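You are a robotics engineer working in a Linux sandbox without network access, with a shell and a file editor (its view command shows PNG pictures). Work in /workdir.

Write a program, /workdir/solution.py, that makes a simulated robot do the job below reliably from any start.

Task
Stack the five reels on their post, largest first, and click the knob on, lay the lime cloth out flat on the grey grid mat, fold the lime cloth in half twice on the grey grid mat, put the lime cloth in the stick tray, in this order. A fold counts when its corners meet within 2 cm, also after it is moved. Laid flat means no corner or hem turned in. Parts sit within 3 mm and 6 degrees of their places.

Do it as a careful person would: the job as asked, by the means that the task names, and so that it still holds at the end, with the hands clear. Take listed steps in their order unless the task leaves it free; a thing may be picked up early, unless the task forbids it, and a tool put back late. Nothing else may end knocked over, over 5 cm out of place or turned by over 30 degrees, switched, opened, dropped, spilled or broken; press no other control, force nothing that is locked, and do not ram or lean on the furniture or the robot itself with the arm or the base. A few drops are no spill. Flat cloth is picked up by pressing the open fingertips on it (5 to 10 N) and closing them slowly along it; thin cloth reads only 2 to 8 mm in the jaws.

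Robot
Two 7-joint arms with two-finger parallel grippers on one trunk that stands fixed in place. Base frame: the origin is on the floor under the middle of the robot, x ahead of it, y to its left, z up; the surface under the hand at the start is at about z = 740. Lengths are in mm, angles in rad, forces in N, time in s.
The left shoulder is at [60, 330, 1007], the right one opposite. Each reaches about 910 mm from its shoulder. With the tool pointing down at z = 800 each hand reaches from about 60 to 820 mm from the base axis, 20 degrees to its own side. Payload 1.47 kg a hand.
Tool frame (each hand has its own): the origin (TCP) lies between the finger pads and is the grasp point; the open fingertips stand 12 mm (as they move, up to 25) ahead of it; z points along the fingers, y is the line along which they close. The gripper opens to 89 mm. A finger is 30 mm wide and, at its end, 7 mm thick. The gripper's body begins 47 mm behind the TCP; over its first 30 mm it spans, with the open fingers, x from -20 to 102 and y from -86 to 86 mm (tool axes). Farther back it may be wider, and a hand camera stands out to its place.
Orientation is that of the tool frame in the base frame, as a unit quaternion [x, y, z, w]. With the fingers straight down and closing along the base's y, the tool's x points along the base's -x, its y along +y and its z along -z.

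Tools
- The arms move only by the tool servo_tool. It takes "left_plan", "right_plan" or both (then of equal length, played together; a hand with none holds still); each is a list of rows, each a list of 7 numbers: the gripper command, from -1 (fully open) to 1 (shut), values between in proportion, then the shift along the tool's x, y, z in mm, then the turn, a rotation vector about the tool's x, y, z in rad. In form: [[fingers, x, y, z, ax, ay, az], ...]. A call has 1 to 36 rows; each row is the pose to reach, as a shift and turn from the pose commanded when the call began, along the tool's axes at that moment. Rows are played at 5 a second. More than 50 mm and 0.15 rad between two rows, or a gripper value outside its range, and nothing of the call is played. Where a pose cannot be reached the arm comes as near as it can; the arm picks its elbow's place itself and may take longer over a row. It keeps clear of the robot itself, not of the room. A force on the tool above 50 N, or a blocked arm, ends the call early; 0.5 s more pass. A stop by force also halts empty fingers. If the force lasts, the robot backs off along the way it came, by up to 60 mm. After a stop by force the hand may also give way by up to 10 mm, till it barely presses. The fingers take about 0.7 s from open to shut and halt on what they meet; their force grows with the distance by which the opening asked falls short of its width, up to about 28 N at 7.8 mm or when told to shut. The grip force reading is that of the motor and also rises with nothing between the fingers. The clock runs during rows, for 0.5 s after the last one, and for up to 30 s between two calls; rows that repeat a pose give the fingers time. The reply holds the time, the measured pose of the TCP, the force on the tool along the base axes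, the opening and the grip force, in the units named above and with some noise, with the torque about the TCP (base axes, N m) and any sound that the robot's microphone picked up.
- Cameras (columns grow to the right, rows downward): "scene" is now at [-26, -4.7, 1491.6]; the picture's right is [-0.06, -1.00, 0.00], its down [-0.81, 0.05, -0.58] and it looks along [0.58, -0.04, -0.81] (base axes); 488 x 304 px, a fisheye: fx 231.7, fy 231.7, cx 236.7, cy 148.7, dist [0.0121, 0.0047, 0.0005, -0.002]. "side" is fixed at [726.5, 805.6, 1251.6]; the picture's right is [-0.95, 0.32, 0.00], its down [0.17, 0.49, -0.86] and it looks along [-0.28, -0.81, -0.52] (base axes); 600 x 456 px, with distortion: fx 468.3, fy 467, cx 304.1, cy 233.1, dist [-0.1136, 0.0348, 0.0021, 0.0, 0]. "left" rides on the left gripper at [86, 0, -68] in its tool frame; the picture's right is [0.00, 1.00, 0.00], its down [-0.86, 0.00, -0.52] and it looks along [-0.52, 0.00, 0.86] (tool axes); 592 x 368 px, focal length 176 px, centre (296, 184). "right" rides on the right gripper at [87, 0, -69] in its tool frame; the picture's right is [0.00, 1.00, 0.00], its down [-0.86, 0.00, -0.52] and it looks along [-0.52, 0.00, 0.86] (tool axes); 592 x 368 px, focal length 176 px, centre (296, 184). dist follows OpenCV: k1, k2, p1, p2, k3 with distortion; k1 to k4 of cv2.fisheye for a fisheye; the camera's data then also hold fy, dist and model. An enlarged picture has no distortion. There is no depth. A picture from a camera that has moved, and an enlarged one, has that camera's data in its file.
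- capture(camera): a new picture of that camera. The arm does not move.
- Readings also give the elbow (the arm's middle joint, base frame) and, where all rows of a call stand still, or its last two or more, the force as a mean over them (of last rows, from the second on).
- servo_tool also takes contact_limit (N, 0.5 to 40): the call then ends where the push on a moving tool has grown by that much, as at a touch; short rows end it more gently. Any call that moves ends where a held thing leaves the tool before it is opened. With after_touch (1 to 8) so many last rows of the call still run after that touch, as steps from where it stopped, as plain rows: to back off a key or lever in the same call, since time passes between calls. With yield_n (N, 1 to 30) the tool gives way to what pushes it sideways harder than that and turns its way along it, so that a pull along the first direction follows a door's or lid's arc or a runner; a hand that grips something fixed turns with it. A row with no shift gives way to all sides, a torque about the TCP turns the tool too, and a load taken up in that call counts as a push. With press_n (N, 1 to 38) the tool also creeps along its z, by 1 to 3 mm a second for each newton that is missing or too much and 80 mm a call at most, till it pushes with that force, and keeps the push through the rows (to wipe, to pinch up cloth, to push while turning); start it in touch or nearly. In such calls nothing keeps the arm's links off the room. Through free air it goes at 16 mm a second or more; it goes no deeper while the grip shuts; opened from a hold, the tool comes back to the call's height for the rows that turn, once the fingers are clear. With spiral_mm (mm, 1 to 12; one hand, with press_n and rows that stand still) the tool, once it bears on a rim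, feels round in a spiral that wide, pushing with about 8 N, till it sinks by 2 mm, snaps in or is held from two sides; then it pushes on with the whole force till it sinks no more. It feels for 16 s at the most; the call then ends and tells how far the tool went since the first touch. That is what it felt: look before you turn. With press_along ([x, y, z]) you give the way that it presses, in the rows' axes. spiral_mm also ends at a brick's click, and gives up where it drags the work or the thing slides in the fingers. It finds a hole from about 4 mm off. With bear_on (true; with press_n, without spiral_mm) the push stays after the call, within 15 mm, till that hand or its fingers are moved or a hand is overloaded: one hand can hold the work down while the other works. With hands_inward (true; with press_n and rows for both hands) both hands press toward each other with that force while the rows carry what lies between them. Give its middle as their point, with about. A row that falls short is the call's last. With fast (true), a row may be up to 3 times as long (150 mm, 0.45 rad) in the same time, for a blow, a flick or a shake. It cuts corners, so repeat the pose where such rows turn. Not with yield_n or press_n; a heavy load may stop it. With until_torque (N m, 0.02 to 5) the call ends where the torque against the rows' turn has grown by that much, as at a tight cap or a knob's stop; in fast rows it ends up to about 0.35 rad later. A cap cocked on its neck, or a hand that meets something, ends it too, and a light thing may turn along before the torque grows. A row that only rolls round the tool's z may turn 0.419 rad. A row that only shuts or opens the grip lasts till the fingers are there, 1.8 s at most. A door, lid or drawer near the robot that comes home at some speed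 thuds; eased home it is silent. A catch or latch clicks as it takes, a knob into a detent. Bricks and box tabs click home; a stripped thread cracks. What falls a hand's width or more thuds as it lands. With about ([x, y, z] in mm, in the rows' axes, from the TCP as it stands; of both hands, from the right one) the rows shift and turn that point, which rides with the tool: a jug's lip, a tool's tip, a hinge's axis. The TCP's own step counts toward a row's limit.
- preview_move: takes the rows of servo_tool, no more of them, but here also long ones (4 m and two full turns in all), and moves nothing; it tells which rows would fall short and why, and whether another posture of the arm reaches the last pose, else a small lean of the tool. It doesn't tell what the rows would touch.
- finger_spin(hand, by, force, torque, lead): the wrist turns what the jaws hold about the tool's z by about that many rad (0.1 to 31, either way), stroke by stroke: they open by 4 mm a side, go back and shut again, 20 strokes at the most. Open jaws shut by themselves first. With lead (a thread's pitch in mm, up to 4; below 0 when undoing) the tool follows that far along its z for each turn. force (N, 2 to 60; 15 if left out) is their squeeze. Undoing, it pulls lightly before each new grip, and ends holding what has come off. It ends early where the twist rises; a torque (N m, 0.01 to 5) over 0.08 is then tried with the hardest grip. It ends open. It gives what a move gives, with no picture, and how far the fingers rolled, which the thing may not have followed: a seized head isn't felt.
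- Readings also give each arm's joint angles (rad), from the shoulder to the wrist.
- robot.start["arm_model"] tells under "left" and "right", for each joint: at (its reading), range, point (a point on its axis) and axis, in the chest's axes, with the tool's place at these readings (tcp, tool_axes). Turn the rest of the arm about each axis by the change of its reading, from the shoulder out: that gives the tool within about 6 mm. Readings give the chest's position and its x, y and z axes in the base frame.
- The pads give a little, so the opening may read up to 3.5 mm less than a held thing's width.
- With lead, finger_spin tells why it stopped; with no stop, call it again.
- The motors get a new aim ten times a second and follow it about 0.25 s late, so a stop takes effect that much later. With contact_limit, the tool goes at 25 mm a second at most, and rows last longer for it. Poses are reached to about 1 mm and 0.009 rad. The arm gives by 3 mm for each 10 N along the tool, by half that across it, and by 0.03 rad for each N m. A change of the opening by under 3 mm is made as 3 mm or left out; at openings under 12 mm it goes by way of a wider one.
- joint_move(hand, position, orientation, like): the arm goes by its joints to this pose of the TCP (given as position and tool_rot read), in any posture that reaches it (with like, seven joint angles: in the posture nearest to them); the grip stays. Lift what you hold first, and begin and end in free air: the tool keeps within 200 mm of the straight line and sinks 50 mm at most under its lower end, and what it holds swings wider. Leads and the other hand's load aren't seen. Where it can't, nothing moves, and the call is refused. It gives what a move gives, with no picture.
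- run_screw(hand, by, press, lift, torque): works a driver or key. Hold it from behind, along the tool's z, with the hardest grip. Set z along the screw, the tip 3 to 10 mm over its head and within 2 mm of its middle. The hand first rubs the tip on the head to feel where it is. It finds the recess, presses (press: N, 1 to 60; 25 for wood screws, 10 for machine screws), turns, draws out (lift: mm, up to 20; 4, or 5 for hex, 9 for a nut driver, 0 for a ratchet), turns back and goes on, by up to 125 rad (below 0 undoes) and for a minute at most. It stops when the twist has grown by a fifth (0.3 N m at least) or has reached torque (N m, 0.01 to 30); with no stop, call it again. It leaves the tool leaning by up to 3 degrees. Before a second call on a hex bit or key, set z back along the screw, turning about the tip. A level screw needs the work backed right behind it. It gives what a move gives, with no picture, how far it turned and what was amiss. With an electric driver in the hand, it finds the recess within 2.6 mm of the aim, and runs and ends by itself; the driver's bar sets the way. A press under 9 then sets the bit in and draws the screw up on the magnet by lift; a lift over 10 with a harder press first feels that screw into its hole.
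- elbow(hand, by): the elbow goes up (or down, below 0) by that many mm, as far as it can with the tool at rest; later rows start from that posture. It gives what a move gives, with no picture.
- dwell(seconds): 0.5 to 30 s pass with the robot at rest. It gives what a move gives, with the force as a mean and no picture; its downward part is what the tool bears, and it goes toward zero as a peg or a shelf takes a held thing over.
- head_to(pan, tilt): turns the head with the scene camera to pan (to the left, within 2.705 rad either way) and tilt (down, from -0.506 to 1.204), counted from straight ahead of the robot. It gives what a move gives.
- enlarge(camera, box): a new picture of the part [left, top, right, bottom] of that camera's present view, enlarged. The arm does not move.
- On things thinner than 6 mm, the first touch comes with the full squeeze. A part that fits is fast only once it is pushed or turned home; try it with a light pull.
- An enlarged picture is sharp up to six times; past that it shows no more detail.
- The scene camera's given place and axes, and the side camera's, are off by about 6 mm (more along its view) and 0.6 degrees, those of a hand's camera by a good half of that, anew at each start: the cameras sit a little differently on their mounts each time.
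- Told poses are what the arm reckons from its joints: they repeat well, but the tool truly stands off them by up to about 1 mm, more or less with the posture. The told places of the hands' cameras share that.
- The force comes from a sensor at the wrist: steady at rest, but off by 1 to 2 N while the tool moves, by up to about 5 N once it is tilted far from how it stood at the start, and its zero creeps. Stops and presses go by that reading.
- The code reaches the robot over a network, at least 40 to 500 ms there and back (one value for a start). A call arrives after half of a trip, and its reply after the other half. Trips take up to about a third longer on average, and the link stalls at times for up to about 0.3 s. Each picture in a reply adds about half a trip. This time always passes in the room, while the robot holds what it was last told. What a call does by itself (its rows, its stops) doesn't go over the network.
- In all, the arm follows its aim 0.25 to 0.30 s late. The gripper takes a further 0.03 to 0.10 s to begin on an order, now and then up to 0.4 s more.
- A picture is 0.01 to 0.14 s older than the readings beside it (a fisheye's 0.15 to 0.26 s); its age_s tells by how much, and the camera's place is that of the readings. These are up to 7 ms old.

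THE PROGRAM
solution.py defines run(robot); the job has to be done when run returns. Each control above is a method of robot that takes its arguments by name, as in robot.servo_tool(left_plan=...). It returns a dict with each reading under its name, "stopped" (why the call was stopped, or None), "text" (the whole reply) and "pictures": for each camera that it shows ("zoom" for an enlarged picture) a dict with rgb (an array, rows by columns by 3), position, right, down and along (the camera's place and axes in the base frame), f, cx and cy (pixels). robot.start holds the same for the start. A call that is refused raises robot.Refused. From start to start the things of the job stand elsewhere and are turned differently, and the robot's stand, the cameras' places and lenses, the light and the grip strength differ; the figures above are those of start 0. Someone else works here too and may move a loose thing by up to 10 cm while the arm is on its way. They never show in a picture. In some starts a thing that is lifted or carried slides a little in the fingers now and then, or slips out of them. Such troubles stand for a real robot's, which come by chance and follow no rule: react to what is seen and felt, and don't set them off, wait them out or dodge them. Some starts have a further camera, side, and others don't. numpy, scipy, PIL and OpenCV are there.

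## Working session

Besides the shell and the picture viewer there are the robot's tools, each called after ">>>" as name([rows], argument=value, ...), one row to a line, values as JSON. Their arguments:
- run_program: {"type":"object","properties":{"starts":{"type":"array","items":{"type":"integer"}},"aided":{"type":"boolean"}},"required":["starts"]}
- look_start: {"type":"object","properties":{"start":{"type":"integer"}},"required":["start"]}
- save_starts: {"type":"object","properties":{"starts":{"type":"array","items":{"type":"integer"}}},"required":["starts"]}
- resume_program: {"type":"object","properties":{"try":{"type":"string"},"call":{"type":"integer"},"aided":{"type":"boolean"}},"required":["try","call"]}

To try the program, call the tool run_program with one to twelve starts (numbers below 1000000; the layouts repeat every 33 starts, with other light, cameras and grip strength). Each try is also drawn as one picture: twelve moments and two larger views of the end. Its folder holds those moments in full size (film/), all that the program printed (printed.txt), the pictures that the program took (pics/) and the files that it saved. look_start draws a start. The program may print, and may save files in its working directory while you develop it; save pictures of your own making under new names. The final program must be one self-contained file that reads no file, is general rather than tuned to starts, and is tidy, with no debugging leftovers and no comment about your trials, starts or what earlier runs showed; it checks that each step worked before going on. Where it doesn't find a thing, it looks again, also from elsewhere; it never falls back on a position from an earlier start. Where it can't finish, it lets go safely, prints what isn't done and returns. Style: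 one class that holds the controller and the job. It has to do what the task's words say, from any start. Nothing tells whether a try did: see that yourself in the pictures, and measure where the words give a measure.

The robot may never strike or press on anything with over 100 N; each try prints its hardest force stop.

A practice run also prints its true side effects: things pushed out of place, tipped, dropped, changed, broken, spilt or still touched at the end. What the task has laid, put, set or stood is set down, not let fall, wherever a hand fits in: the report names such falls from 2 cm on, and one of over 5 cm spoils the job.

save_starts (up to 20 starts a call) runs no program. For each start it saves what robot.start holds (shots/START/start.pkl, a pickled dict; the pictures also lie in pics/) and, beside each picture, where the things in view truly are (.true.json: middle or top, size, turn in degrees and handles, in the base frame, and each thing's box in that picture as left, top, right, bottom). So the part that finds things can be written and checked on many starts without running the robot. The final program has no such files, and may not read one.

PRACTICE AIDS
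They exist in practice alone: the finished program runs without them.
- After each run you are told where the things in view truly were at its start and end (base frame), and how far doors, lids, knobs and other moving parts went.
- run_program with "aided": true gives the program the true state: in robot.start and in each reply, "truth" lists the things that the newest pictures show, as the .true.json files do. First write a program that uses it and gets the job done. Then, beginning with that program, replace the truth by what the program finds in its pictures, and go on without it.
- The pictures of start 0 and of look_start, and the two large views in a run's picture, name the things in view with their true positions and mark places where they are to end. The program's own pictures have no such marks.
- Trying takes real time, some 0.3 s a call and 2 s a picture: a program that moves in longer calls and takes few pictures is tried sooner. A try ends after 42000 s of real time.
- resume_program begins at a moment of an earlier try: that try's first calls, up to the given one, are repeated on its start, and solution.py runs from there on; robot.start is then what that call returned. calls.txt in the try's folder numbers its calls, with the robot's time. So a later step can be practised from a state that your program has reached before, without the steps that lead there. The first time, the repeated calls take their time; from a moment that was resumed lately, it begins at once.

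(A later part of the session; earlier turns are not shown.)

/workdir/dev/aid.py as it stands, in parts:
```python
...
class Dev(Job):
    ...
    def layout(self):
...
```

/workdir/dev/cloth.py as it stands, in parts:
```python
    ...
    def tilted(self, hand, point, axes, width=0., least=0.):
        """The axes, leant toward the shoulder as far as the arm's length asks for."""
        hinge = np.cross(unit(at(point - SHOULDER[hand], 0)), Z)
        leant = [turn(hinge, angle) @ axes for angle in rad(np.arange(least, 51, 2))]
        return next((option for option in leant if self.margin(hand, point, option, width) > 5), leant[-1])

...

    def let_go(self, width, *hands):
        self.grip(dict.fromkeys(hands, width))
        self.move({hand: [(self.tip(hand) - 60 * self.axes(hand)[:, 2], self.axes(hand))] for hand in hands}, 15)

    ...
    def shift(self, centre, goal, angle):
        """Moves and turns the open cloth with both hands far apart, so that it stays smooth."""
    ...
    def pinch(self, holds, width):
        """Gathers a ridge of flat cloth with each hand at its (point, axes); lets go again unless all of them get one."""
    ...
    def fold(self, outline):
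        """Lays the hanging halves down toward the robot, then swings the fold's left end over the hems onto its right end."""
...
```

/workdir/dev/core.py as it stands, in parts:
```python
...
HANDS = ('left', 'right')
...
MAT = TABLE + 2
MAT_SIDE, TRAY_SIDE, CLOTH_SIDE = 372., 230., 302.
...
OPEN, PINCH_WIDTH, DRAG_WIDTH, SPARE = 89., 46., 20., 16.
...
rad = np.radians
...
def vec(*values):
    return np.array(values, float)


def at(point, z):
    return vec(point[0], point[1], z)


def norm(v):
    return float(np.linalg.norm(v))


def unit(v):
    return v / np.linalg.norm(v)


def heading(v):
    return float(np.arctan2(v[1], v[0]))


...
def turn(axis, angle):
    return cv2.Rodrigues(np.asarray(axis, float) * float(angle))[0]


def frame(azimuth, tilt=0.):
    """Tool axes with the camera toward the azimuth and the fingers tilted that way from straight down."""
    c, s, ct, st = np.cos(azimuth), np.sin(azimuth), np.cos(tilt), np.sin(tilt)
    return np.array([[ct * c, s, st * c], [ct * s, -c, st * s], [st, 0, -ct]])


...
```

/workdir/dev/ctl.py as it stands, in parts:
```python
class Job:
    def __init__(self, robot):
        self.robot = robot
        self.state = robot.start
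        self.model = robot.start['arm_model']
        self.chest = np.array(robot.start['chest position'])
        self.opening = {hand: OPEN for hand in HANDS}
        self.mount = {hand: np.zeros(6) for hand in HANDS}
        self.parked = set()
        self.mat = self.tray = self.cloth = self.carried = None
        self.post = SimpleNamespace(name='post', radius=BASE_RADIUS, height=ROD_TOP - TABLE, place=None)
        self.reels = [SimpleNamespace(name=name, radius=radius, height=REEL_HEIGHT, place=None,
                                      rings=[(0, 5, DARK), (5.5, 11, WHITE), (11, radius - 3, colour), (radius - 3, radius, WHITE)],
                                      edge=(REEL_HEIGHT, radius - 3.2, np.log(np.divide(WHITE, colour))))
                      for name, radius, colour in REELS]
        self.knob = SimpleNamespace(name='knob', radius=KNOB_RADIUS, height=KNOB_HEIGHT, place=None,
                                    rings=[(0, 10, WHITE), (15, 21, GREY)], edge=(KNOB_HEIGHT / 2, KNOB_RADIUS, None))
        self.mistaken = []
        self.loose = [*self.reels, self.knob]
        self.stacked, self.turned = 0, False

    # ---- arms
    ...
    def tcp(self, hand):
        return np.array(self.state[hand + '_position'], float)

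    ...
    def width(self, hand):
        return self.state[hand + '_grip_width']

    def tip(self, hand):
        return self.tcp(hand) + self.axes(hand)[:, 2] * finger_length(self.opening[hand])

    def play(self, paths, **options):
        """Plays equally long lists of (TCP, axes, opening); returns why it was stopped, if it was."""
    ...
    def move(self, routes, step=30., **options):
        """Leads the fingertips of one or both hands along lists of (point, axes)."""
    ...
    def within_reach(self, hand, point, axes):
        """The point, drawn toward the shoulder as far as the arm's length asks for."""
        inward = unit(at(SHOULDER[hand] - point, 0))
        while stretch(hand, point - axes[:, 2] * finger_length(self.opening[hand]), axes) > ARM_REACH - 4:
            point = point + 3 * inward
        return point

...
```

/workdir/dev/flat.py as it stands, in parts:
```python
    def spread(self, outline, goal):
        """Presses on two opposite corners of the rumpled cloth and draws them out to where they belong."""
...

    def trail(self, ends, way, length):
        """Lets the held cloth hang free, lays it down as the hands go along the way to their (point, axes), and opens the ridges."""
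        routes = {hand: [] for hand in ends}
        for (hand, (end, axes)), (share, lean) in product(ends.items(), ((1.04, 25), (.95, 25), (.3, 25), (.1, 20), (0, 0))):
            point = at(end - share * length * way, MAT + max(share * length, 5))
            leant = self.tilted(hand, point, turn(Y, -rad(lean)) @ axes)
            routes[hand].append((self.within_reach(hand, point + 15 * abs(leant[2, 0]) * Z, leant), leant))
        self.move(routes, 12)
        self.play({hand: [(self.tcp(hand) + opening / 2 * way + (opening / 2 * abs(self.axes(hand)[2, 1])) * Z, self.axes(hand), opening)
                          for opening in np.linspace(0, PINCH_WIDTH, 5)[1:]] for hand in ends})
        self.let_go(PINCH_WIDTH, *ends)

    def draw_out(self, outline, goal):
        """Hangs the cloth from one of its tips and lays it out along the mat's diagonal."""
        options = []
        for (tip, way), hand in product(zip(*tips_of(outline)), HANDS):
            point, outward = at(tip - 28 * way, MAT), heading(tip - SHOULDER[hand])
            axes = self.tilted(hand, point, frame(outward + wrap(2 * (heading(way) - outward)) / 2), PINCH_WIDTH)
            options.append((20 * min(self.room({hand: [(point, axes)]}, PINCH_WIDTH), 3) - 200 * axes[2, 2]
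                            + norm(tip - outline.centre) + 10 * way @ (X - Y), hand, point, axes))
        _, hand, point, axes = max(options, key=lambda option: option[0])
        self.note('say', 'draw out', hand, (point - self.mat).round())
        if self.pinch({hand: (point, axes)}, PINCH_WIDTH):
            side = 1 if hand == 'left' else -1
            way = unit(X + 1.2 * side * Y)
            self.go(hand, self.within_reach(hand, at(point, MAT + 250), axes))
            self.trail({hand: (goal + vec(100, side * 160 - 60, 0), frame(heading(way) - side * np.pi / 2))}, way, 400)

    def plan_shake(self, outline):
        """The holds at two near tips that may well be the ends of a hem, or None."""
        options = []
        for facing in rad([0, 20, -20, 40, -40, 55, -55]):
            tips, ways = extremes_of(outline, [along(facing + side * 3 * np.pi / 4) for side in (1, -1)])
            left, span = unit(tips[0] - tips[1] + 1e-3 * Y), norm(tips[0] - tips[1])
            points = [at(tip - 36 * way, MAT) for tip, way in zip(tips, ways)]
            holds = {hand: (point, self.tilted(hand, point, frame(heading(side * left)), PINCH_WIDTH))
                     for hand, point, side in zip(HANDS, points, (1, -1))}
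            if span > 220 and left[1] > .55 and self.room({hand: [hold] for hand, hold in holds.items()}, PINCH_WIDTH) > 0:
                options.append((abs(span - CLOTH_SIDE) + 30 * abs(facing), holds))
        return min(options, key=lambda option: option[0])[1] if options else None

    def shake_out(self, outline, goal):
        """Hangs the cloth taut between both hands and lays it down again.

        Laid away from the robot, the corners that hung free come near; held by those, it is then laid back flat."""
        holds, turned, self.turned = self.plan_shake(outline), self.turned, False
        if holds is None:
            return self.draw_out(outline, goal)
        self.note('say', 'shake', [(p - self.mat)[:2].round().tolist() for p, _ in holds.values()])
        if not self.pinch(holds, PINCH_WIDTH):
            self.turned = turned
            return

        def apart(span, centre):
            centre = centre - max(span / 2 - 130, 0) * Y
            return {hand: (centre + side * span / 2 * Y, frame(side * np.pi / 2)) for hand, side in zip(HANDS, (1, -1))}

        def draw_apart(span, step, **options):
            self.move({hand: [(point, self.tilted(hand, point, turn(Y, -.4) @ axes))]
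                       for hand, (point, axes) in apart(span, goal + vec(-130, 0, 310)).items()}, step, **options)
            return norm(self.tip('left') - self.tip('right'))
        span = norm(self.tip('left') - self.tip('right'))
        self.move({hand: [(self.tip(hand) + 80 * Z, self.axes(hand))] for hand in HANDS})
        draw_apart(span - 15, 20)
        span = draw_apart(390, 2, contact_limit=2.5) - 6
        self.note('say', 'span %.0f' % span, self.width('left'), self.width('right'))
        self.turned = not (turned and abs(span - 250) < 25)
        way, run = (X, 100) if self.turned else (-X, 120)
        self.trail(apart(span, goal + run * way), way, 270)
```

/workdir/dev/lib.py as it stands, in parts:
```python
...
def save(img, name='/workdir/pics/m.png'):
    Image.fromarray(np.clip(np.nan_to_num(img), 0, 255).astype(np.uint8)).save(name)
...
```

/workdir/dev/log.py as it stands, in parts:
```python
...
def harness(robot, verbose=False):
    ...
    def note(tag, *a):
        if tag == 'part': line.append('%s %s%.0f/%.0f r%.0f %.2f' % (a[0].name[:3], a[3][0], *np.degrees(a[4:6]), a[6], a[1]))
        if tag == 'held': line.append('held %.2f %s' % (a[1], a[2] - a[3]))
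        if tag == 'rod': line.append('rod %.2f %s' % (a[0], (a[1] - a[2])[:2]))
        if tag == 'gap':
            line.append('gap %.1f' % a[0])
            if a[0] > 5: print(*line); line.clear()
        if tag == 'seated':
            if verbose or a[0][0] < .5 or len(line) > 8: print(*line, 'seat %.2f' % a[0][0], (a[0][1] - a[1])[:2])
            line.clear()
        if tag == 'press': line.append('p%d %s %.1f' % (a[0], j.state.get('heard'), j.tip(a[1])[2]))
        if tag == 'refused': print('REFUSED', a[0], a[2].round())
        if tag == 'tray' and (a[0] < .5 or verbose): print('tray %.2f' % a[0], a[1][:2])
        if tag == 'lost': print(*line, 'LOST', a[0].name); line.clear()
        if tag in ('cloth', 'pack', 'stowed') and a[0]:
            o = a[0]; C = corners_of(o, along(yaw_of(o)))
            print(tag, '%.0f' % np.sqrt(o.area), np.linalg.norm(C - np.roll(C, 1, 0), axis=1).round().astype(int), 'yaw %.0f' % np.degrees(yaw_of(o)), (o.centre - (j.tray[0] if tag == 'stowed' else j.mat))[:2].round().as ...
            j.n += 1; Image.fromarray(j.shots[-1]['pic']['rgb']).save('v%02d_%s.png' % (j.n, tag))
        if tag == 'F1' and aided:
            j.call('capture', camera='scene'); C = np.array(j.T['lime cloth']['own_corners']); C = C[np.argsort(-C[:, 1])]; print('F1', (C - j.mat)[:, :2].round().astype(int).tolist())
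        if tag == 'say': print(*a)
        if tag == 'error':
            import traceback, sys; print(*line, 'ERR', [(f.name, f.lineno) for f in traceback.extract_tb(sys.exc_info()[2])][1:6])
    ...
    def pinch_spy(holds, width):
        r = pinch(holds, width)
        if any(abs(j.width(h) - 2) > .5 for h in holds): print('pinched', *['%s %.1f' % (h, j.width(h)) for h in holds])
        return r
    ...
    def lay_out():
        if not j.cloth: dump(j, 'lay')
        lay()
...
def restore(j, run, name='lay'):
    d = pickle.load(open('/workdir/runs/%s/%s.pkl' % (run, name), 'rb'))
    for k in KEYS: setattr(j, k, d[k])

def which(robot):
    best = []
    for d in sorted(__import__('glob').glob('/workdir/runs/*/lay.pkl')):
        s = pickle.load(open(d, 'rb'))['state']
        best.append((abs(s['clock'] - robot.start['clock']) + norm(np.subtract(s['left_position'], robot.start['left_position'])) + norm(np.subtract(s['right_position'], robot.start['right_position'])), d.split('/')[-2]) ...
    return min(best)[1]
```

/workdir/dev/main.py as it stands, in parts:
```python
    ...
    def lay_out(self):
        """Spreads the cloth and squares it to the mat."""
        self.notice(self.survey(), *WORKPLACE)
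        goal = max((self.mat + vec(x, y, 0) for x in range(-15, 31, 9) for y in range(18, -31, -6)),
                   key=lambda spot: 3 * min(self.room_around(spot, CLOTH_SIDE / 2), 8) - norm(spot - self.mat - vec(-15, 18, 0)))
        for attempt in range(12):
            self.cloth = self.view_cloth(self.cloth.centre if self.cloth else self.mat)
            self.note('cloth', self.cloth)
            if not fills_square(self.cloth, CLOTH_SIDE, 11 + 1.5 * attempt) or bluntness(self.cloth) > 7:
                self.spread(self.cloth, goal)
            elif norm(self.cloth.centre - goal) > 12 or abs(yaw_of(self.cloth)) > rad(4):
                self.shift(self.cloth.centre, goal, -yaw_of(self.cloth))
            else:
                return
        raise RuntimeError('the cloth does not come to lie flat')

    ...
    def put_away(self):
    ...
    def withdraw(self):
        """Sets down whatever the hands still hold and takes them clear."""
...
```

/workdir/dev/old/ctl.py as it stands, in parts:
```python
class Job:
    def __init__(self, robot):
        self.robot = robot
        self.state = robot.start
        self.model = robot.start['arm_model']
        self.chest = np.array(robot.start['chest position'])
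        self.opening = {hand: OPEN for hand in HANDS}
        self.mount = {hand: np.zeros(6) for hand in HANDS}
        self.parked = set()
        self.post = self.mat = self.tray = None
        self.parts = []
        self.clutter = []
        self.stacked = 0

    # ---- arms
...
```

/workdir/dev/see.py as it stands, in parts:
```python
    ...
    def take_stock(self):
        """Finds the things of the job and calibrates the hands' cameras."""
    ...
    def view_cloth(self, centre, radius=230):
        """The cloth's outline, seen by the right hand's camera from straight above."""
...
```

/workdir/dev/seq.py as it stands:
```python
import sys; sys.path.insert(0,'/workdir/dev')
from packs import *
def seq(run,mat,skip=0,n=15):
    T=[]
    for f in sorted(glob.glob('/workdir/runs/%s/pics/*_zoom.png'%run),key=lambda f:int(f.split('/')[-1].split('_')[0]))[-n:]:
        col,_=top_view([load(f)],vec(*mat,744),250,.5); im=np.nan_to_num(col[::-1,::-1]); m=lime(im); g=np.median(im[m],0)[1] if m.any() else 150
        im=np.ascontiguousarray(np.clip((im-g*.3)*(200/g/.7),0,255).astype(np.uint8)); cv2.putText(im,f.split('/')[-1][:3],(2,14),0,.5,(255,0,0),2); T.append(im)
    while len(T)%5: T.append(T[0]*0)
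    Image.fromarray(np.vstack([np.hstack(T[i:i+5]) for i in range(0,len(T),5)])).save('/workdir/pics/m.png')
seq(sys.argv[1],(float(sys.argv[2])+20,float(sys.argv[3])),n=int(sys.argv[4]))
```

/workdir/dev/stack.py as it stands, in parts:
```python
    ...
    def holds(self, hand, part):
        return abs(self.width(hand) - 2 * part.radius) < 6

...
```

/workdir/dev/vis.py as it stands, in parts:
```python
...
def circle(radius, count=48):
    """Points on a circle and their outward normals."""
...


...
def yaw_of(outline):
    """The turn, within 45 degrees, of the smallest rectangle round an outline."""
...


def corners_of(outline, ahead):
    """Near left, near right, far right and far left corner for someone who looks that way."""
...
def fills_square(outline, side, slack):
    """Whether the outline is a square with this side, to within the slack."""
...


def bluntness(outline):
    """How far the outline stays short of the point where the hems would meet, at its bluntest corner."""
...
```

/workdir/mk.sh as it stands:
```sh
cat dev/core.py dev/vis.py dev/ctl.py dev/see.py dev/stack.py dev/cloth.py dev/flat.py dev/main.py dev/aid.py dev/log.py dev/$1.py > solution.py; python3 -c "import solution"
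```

View /workdir/pics/m.png

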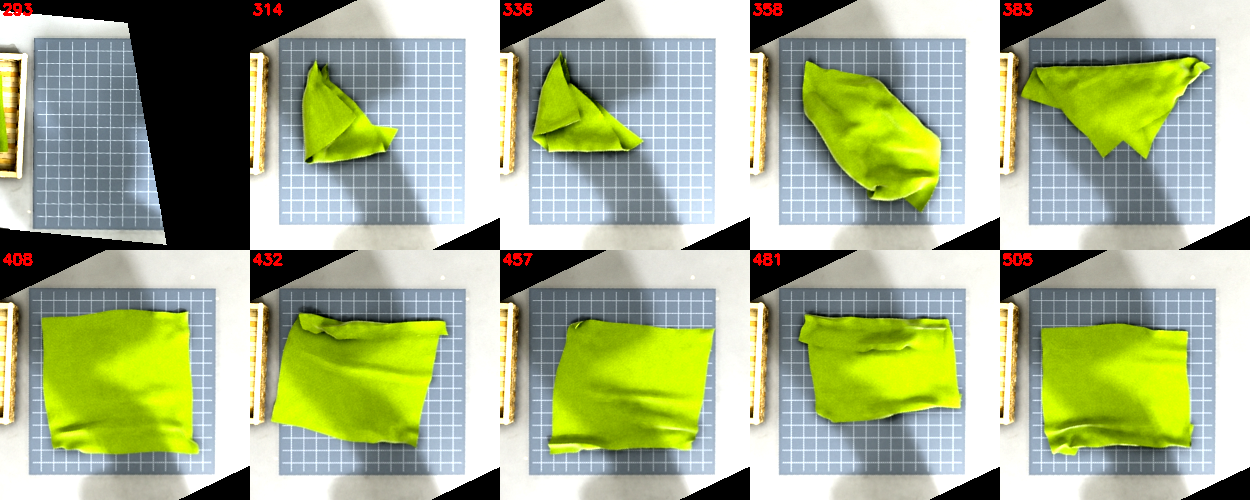

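```bash
cd /workdir && python3 - <<'E'
s=open('dev/flat.py').read()
a=s.index('    def trail'); b=s.index('    def draw_out')
s=s[:a]+'''    def trail(self, ends, run, length):
        """Lets the held cloth hang free, lays it down as the hands make the run to their (point, axes), and opens the ridges."""
        routes = {hand: [] for hand in ends}
        for (hand, (end, axes)), (share, lean) in product(ends.items(), ((1.04, 25), (.95, 25), (.3, 25), (.1, 20), (0, 0))):
            point = at(end - share * run, MAT + max(share * length - 8, 4))
            leant = self.tilted(hand, point, turn(Y, -rad(lean)) @ axes)
            routes[hand].append((self.within_reach(hand, point + 15 * abs(leant[2, 0]) * Z, leant), leant))
        self.move(routes, 12)
        self.play({hand: [(self.tcp(hand) + opening / 2 * unit(run), self.axes(hand), opening)
                          for opening in (0, 0, 0, *np.linspace(14, PINCH_WIDTH, 5))] for hand in ends}, press_n=3)
        self.let_go(PINCH_WIDTH, *ends)

'''+s[b:]
s=s.replace("+ 10 * way @ (X - Y), hand","- 40 * way[0], hand").replace("side * np.pi / 2))}, way, 400)","side * np.pi / 2))}, 400 * way, 410)")
a=s.index('    def shake_out')
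s=s[:a]+'''    def shake_out(self, holds, goal, turned):
        """Hangs the cloth taut between both hands and lays it down again; tells whether it was laid toward the robot.

        Laid away from the robot, it is turned: the corners that hung free come near. Held by those, it is laid back flat."""
        def apart(span, centre):
            centre = centre - max(span / 2 - 130, 0) * Y
            return {hand: (centre + side * span / 2 * Y, frame(side * np.pi / 2)) for hand, side in zip(HANDS, (1, -1))}

        def draw_apart(span, step, **options):
            self.move({hand: [(point, self.tilted(hand, point, turn(Y, -.4) @ axes))]
                       for hand, (point, axes) in apart(span, goal + vec(-130, 0, 310)).items()}, step, **options)
            return norm(self.tip('left') - self.tip('right'))
        self.move({hand: [(self.tip(hand) + 80 * Z, self.axes(hand))] for hand in HANDS})
        draw_apart(norm(holds['left'][0] - holds['right'][0]) - 15, 20)
        span = draw_apart(390, 2, contact_limit=2.5) - 6
        self.note('say', 'span %.0f' % span, self.width('left'), self.width('right'))
        toward = turned and abs(span - 245) < 25
        end, run = (-115, -330) if toward else (120, 280)
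        self.trail(apart(span, goal + end * X), run * X, 285)
        return toward
'''
open('dev/flat.py','w').write(s)
s=open('dev/ctl.py').read()
s=s.replace("        self.stacked, self.turned = 0, False\n","        self.stacked = 0\n")
open('dev/ctl.py','w').write(s)
s=open('dev/main.py').read()
a=s.index("        for attempt in range(12):"); b=s.index("        raise RuntimeError('the cloth does not come")
s=s[:a]+'''        pulls, turned = 0 if self.cloth else 4, False
        for _ in range(30):
            cloth = self.cloth = self.view_cloth(self.mat, 250)
            self.note('cloth', self.cloth)
            if fills_square(cloth, CLOTH_SIDE, 14) and bluntness(cloth) < 7:
                if norm(cloth.centre - goal) < 12 and abs(yaw_of(cloth)) < rad(4):
                    return
                self.shift(cloth.centre, goal, -yaw_of(cloth))
                pulls = 3
            elif pulls:
                self.spread(cloth, goal)
                pulls -= 1
            elif not (holds := self.plan_shake(cloth)):
                self.draw_out(cloth, goal)
            elif self.pinch(holds, PINCH_WIDTH):
                turned = not self.shake_out(holds, goal, turned)
                pulls = 0 if turned else 3
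'''+s[b:]
s=s.replace("self.view_cloth(self.mat, 250)","self.view_cloth(self.cloth.centre if self.cloth else self.mat)")
open('dev/main.py','w').write(s)
E
cat > dev/e49.py <<'E'

def run(robot):
    j = harness(robot); restore(j, which(robot))
    try:
        for cycle in range(3):
            j.lay_out(); j.cloth = j.view_cloth(j.fold(j.cloth), 150); j.note('pack', j.cloth); j.put_away()
    except RuntimeError as e: j.note('error'); print(e)
E
python3 - <<'E'
s=open('/workdir/dev/log.py').read()
s=s.replace("""            print(tag, '%.0f' % np.sqrt(o.area)""","""            if tag == 'cloth' and o.area < 280 ** 2: print('c%.0f' % np.sqrt(o.area), end=' ')
            else: print(tag, '%.0f' % np.sqrt(o.area)""").replace("        if any(abs(j.width(h) - 2) > .5 for h in holds): print('pinched', *['%s %.1f' % (h, j.width(h)) for h in holds])","        if not r: print('pinch failed')").replace("if tag == 'say': print(*a)","if tag == 'say': print(*a, end='; ')")
open('/workdir/dev/log.py','w').write(s)
E
python3 -V; sh mk.sh e49
```

```text
Python 3.13.15
```

>>> resume_program(try="070_start111", call=182, aided=true)

```text
start 111: the program ran to its end; ended at 835 s after 264 calls; force stops 0; side effects: none; picture: runs/082_start111/film.png
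truly, at the start (base frame, mm): ribbon post middle [369.0, 263.0, 794.0], turned -114.0 degrees; purple satin reel middle [910.0, -260.0, 748.0], turned 47.0 degrees; orange satin reel middle [368.0, 34.0, 748.0], turned 105.0 degrees; red satin reel middle [574.0, -345.0, 748.0], turned 5.0 degrees; teal satin reel middle [465.0, 340.0, 748.0], turned 55.0 degrees; pink satin reel middle [588.0, -447.0, 748.0], turned -36.0 degrees; post knob middle [501.0, -344.0, 750.0], turned 179.0 degrees; lime cloth middle [661.0, -49.0, 742.0], its own corners [[448.0, 12.0, 743.0], [596.0, -252.0, 742.0], [862.0, -109.0, 741.0], [716.0, 154.0, 745.0]], 100% lying open; grey grid mat top [635.0, -55.0, 742.0], turned 90.0 degrees; stick tray top [674.0, 273.0, 744.0], turned -92.0 degrees; stick tray middle [674.0, 273.0, 752.0], turned -92.0 degrees
truly, at the end (base frame, mm): ribbon post middle [370.0, 263.0, 794.0], turned -113.0 degrees; purple satin reel middle [370.0, 263.0, 764.0], turned 109.0 degrees; orange satin reel middle [370.0, 263.0, 780.0], turned 123.0 degrees; red satin reel middle [370.0, 263.0, 796.0], turned 67.0 degrees; teal satin reel middle [370.0, 262.0, 812.0], turned 37.0 degrees; pink satin reel middle [370.0, 262.0, 828.0], turned 39.0 degrees; post knob middle [370.0, 263.0, 847.0], turned -84.0 degrees; lime cloth middle [724.0, -13.0, 750.0], its own corners [[580.0, -22.0, 743.0], [785.0, 85.0, 758.0], [606.0, 7.0, 745.0], [773.0, -175.0, 743.0]], 41% lying open; grey grid mat top [635.0, -55.0, 742.0], turned 90.0 degrees; stick tray top [674.0, 273.0, 744.0], turned -92.0 degrees; red tape gun middle [466.0, 594.0, 769.0], turned 10.0 degrees; brown shipping carton back bottom flap middle [408.0, 820.0, 752.0], turned to 0.0 degrees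 (shut 90.0, open 0.0); stick tray middle [674.0, 273.0, 752.0], turned -92.0 degrees
truly, parts that move: brown shipping carton back bottom flap turns from 90 (shut) to 0 (open) degrees: 0 at the start, 0 to 0 on the way, 0 at the end
lay at call 0
cloth 299 [305 301 301 302] yaw 29 [25  6] open 1.00 top 745 gap 431 
cloth 298 [303 300 303 302] yaw 0 [-16  18] open 1.00 top 745 gap 431 
F1 [[84, 184], [80, 179], [85, -119], [87, -122]]
pack 152 [164 148 153 152] yaw 0 [ 11 -49] open 0.27 top 770 gap 9 [[1, -5], [-7, -2], [1, -3]]
stowed 151 [148 154 150 150] yaw 1 [-7 -6] open 0.27 top 765 gap 11 [[3, 1], [-8, 2], [1, -4]]
c153 draw out left [-17. 377.   0.]; c136 draw out left [ 8. 64.  0.]; c169 span 163 2.8 3.6;   SHORT servo_tool right hand out of reach, approached as far as the arm can: row 8 (row 8: the arm is stretched; short
c148 span 250 3.2 2.4; c168 c180 c187 c190 span 259 2.8 2.8; c182 pinch failed
c186 ERR [('lay_out', 1278), ('lay_out', 1130), ('pinch_spy', 1271), ('pinch', 933), ('lower', 895)]
the right arm finds no way to a pose
```

```bash
cd /workdir && python3 dev/seq.py 082_start111 635 -55 10
```

```text
(no output)
```

View /workdir/pics/m.png

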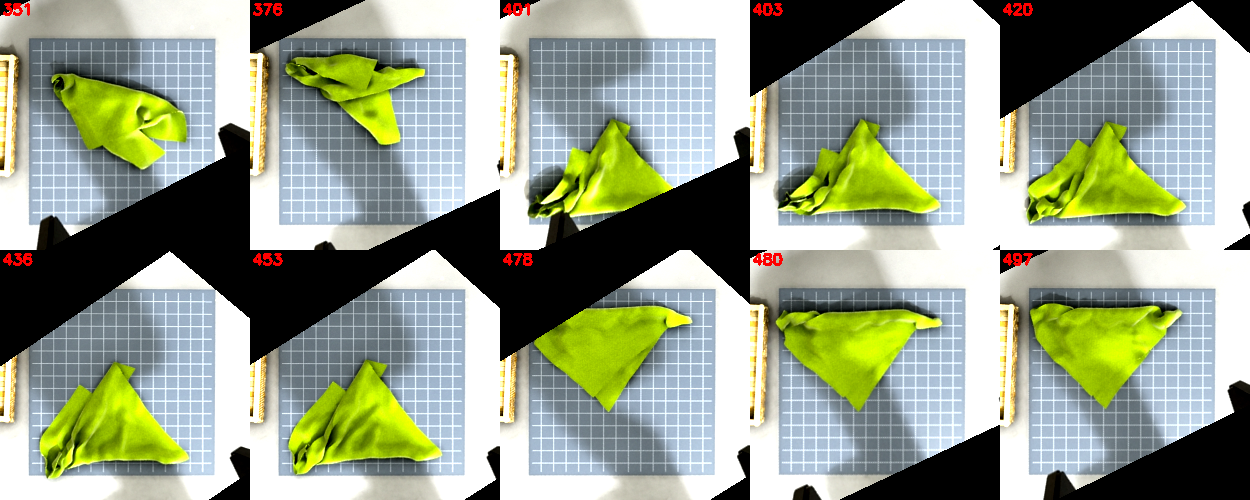

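```bash
cd /workdir && python3 - <<'E'
s=open('dev/flat.py').read()
s=s.replace("+ norm(tip - outline.centre) - 40 * way[0], hand, point, axes))","+ min(norm(tip - spot) for spot in self.released or [outline.centre]), hand, point, axes))")
s=s.replace('''or None."""
        options = []
        for facing''','''or None."""
        options = []
        if np.ptp(outline.edge @ circle(1)[1].T, axis=0).max() < 345:
            return None
        for facing''')
open('dev/flat.py','w').write(s)
s=open('dev/cloth.py').read()
s=s.replace('''    def let_go(self, width, *hands):
''','''    def let_go(self, width, *hands):
        self.released = [self.tip(hand) for hand in hands]
''')
open('dev/cloth.py','w').write(s)
s=open('dev/ctl.py').read()
s=s.replace("self.cloth = self.carried = None","self.cloth = self.carried = self.released = None")
open('dev/ctl.py','w').write(s)
s=open('dev/main.py').read()
a=s.index("        pulls, turned = 0"); b=s.index("        raise RuntimeError('the cloth does not come")
s=s[:a]+'''        pulls, turned, stuck = 0 if self.cloth else 4, False, False
        for _ in range(40):
            cloth = self.cloth = self.view_cloth(self.cloth.centre if self.cloth else self.mat)
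            self.note('cloth', self.cloth)
            holds, stuck = not stuck and self.plan_shake(cloth), False
            try:
                if fills_square(cloth, CLOTH_SIDE, 14) and bluntness(cloth) < 7:
                    if norm(cloth.centre - goal) < 12 and abs(yaw_of(cloth)) < rad(4):
                        return
                    pulls = 3
                    self.shift(cloth.centre, goal, -yaw_of(cloth))
                elif pulls and cloth.area > 180 ** 2:
                    pulls -= 1
                    self.spread(cloth, goal)
                elif not holds:
                    pulls, turned = 0, False
                    self.draw_out(cloth, goal)
                elif self.pinch(holds, PINCH_WIDTH):
                    turned = not self.shake_out(holds, goal, turned)
                    pulls = 0 if turned else 3
            except RuntimeError:
                self.note('say', 'stuck')
                stuck = True
                self.withdraw()
'''+s[b:]
open('dev/main.py','w').write(s)
E
sh mk.sh e49
```

```text
(no output)
```

>>> resume_program(try="070_start111", call=182, aided=true)

```text
start 111: the program ran to its end; ended at 2255 s after 860 calls; force stops 0; side effects: none; picture: runs/083_start111/film.png
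truly, at the start (base frame, mm): ribbon post middle [369.0, 263.0, 794.0], turned -114.0 degrees; purple satin reel middle [910.0, -260.0, 748.0], turned 47.0 degrees; orange satin reel middle [368.0, 34.0, 748.0], turned 105.0 degrees; red satin reel middle [574.0, -345.0, 748.0], turned 5.0 degrees; teal satin reel middle [465.0, 340.0, 748.0], turned 55.0 degrees; pink satin reel middle [588.0, -447.0, 748.0], turned -36.0 degrees; post knob middle [501.0, -344.0, 750.0], turned 179.0 degrees; lime cloth middle [661.0, -49.0, 742.0], its own corners [[448.0, 12.0, 743.0], [596.0, -252.0, 742.0], [862.0, -109.0, 741.0], [716.0, 154.0, 745.0]], 100% lying open; grey grid mat top [635.0, -55.0, 742.0], turned 90.0 degrees; stick tray top [674.0, 273.0, 744.0], turned -92.0 degrees; stick tray middle [674.0, 273.0, 752.0], turned -92.0 degrees
truly, at the end (base frame, mm): ribbon post middle [370.0, 263.0, 794.0], turned -113.0 degrees; purple satin reel middle [370.0, 263.0, 764.0], turned 109.0 degrees; orange satin reel middle [370.0, 263.0, 780.0], turned 123.0 degrees; red satin reel middle [370.0, 263.0, 796.0], turned 67.0 degrees; teal satin reel middle [370.0, 262.0, 812.0], turned 37.0 degrees; pink satin reel middle [370.0, 262.0, 828.0], turned 39.0 degrees; post knob middle [370.0, 263.0, 847.0], turned -84.0 degrees; lime cloth middle [598.0, -171.0, 751.0], its own corners [[757.0, -252.0, 741.0], [619.0, -192.0, 749.0], [437.0, -73.0, 752.0], [602.0, -114.0, 757.0]], 41% lying open; grey grid mat top [635.0, -55.0, 742.0], turned 90.0 degrees; stick tray top [674.0, 273.0, 744.0], turned -92.0 degrees; red tape gun middle [466.0, 594.0, 769.0], turned 10.0 degrees; brown shipping carton back bottom flap middle [408.0, 820.0, 752.0], turned to 0.0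 degrees (shut 90.0, open 0.0); yellow painting t-shirt middle [590.0, -669.0, 765.0], its own corners (two of the hem, then the upper outer ends) [[580.0, -692.0, 741.0], [574.0, -669.0, 793.0], [540.0, -753.0, 741.0], [550.0, -573.0, 741.0]], the middle of its top edge [717.0, -730.0, 747.0], 21% lying open
truly, parts that move: brown shipping carton back bottom flap turns from 90 (shut) to 0 (open) degrees: 0 at the start, 0 to 0 on the way, 0 at the end
lay at call 0
cloth 299 [305 301 302 302] yaw 29 [25  6] open 1.00 top 745 gap 431 
cloth 297 [304 298 301 301] yaw 1 [-15  18] open 1.00 top 745 gap 429 
F1 [[81, 187], [78, 181], [84, -116], [84, -119]]
pack 151 [165 145 153 153] yaw -1 [ 11 -47] open 0.26 top 769 gap 9 [[3, -8], [-3, -3], [0, -3]]
stowed 150 [145 154 146 150] yaw -0 [-8 -4] open 0.28 top 764 gap 10 [[0, -1], [-10, 0], [-1, -2]]
c152 draw out left [ 86. 272.   0.]; c179 draw out right [-42. -93.   0.]; c149 draw out left [-72. -13.   0.]; c142 draw out right [  0. -89.   0.]; c160 draw out left [-32.  18.   0.]; c175 draw out right [ -33. -136.    0.]; c161 draw out left [-55.   6.   0.]; c170 span 341 2.8 2.4; c184 span 221 2.0 12.0; c254 c275 c279 cloth 283 [287 293 258 297] yaw 2 [-4  6] open 0.92 top 758 gap 400 
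span 235 2.4 2.0;   SHORT servo_tool left hand out of reach, approached as far as the arm can: row 8 (row 8: the arm is stretched; short 
  SHORT servo_tool right hand out of reach, approached as far as the arm can: row 3 (row 3: the arm is stretched; short
REFUSED left [ 199.  629. 1040.]
c268 span 230 2.4 2.0; c272 c275 cloth 281 [289 306 242 294] yaw 3 [-23  18] open 0.91 top 759 gap 431 
c278 span 238 2.4 2.0;   SHORT servo_tool left hand out of reach, approached as far as the arm can: row 8 (row 8: the arm is stretched; short 
  SHORT servo_tool right hand out of reach, approached as far as the arm can: row 3 (row 3: the arm is stretched; short
c247 span 231 2.8 2.0; c260 c256 c261 c258 span 241 10.8 2.8;   SHORT servo_tool left hand out of reach, approached as far as the arm can: row 8 (row 8: the arm is stretched; short 
  SHORT servo_tool right hand out of reach, approached as far as the arm can: row 4 (row 4: the arm is stretched; short
c231 draw out left [-47. 125.   0.]; c157 draw out right [ -20. -101.    0.]; c143 draw out left [  7. -10.   0.]; c164 draw out right [ -48. -138.    0.]; c174 draw out left [-88.  -3.   0.]; c159 draw out left [ -85. -105.    0.]; c156 draw out right [  27. -101.    0.]; c153 draw out left [-82. -41.   0.]; c164 span 325 3.2 2.4; c190 span 232 4.0 2.4; c188 c179 draw out left [ 67. 166.   0.]; c156 draw out left [-124.  -13.    0.]; c139 draw out right [ 13. -64.   0.]; c196 draw out left [-56.  12.   0.]; c141 draw out right [ 32. -61.   0.]; c131 draw out right [45. -7.  0.]; ERR [('lay_out', 1288), ('lay_out', 1143)]
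the cloth does not come to lie flat
```

```bash
cd /workdir; sed -i 's/key=lambda f:int(f.split(.\/.)\[-1\].split(._.)\[0\]))\[-n:\]:/key=lambda f:int(f.split("\/")[-1].split("_")[0]))[-n:][:20]:/' dev/seq.py && ls runs/083_start111/pics/*zoom.png | awk -F/ '{print $NF}' | sort -n | awk -F_ '$1>295{printf "%s ",$1}'; N=$(ls runs/083_start111/pics/*zoom.png | awk -F/ '{print $NF}' | sort -n | awk -F_ '$1>295' | wc -l); python3 dev/seq.py 083_start111 635 -55 $((N-3))
```

```text
297 298 299 300 301 302 305 327 329 349 370 390 411 430 452 476 500 502 519 536 552 578 602 619 635 652 676 700 716 732 749 773 793 812 832 851 871 891 909 911 932 934 958 981 983 1000 1020 1041 1059 1079 1098 
```

View /workdir/pics/m.png

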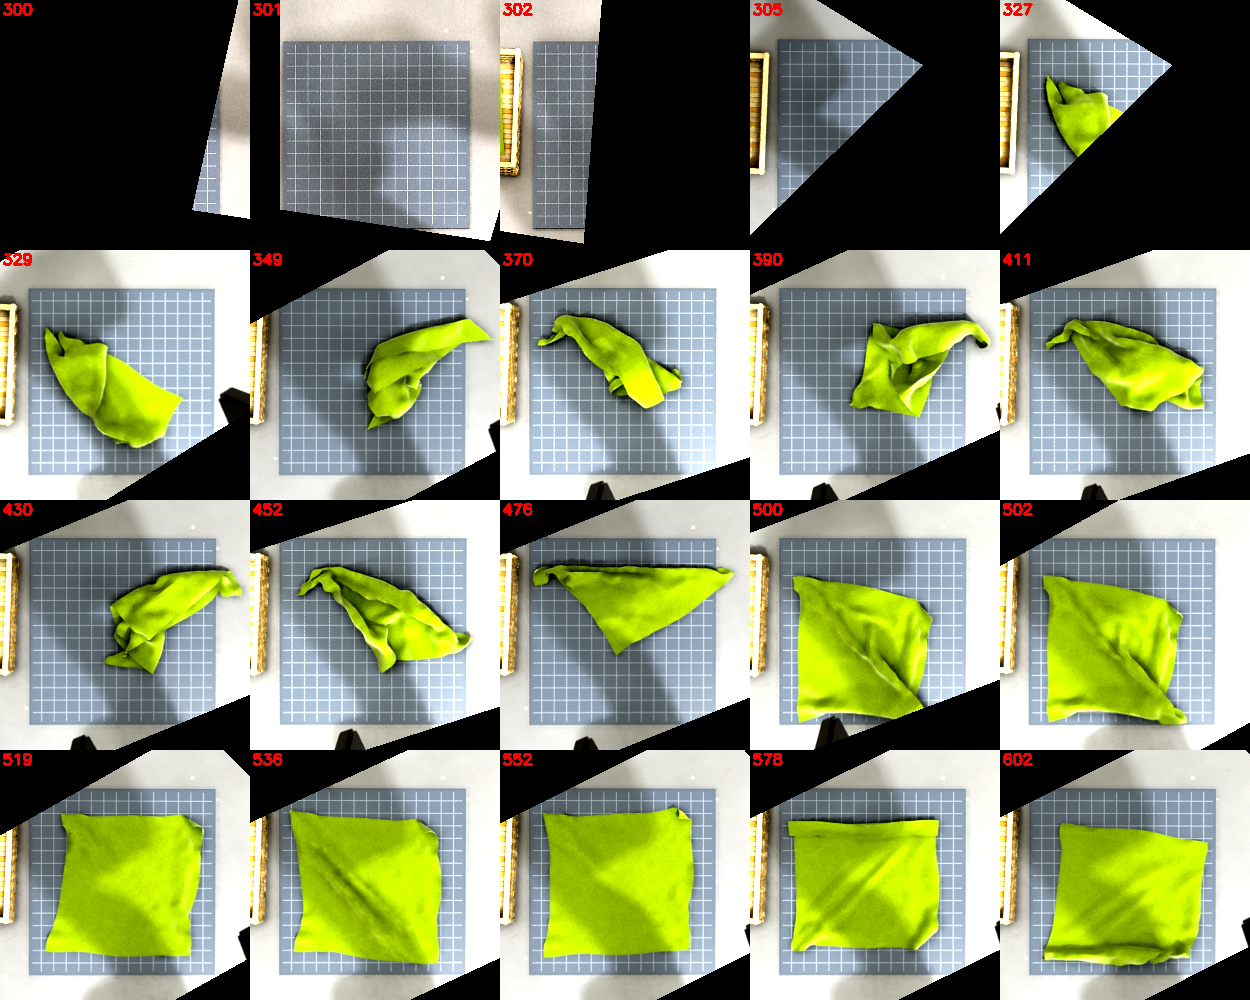

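```bash
cd /workdir
cat > dev/e50.py <<'E'

def last_lay(j, goal, v):
    corners = corners_of(j.cloth, X)[:2]; left = unit(corners[0] - corners[1]); ahead = np.cross(left, Z)
    across = v in 'BD'
    a, b = (25, 27) if across else (29, 13)
    grip = {h: frame(s * np.pi / 2) if across else frame(0) for h, s in zip(HANDS, (1, -1))}
    holds = {h: (c - s * a * left + b * ahead, turn(Z, heading(ahead)) @ grip[h]) for h, c, s in zip(HANDS, corners, (1, -1))}
    if not j.pinch(holds, 46): return False
    half = norm(j.tip('left') - j.tip('right')) / 2 if across else 100
    end = -165 if v == 'B' else -125
    last = dict(A=0, B=20, C=0, D=-25)[v]
    steps = [(None, 60, 0), (250, 290, 25), (335, 292, 30), (310, 268, 30), (100, 82, 25), (35, 28, last), (0, 6, last)]
    routes = {}
    for hand, side in zip(HANDS, (1, -1)):
        routes[hand] = []
        for run, height, lean in steps:
            point = at(goal + ((run or 20) + end) * X + side * half * Y, MAT + height)
            axes = j.tilted(hand, point, turn(Y, -rad(lean)) @ grip[hand]); routes[hand].append((j.within_reach(hand, point, axes), axes))
    j.move(routes, 12)
    if v == 'A':
        j.play({h: [(j.tcp(h) + s * o / 2 * Y, j.axes(h), o) for o in (0, 0, 0, *np.linspace(14, 50, 5))] for h, s in zip(HANDS, (1, -1))}, press_n=4)
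    if v == 'C':
        j.play({h: [(j.tcp(h) + s * o / 2 * Y, j.axes(h), o) for o in np.linspace(14, 50, 5)] for h, s in zip(HANDS, (1, -1))})
    j.let_go(50 if v in 'AC' else 24, *HANDS)
    if v == 'B': j.shift(goal - 45 * X, goal + 25 * X, 0)
    return True

def run(robot):
    j = harness(robot); j.take_stock(); j.loose = []; j.stacked = 0; v = 'ABCD'[j.layout() % 4]; print('variant', v)
    note = j.note; j.note = lambda *a: None; j.lay_out(); goal = j.mat + 10 * X
    def see():
        o = j.cloth = j.view_cloth(j.mat + 10 * X, 250); j.n += 1; Image.fromarray(j.shots[-1]['pic']['rgb']).save('v%02d.png' % j.n)
        print('%.0f/b%.0f/%.2f' % (np.sqrt(o.area), bluntness(o), j.T['lime cloth']['lies_open']), end=' '); return fills_square(o, CLOTH_SIDE, 14) and bluntness(o) < 7
    for cycle in range(4):
        if not last_lay(j, goal, v): see(); print('nopinch'); continue
        for k in range(4):
            if see(): print('FLAT'); break
            if k < 3: j.spread(j.cloth, goal)
        else: return print('bad')
E
sh mk.sh e50
```

```text
(no output)
```

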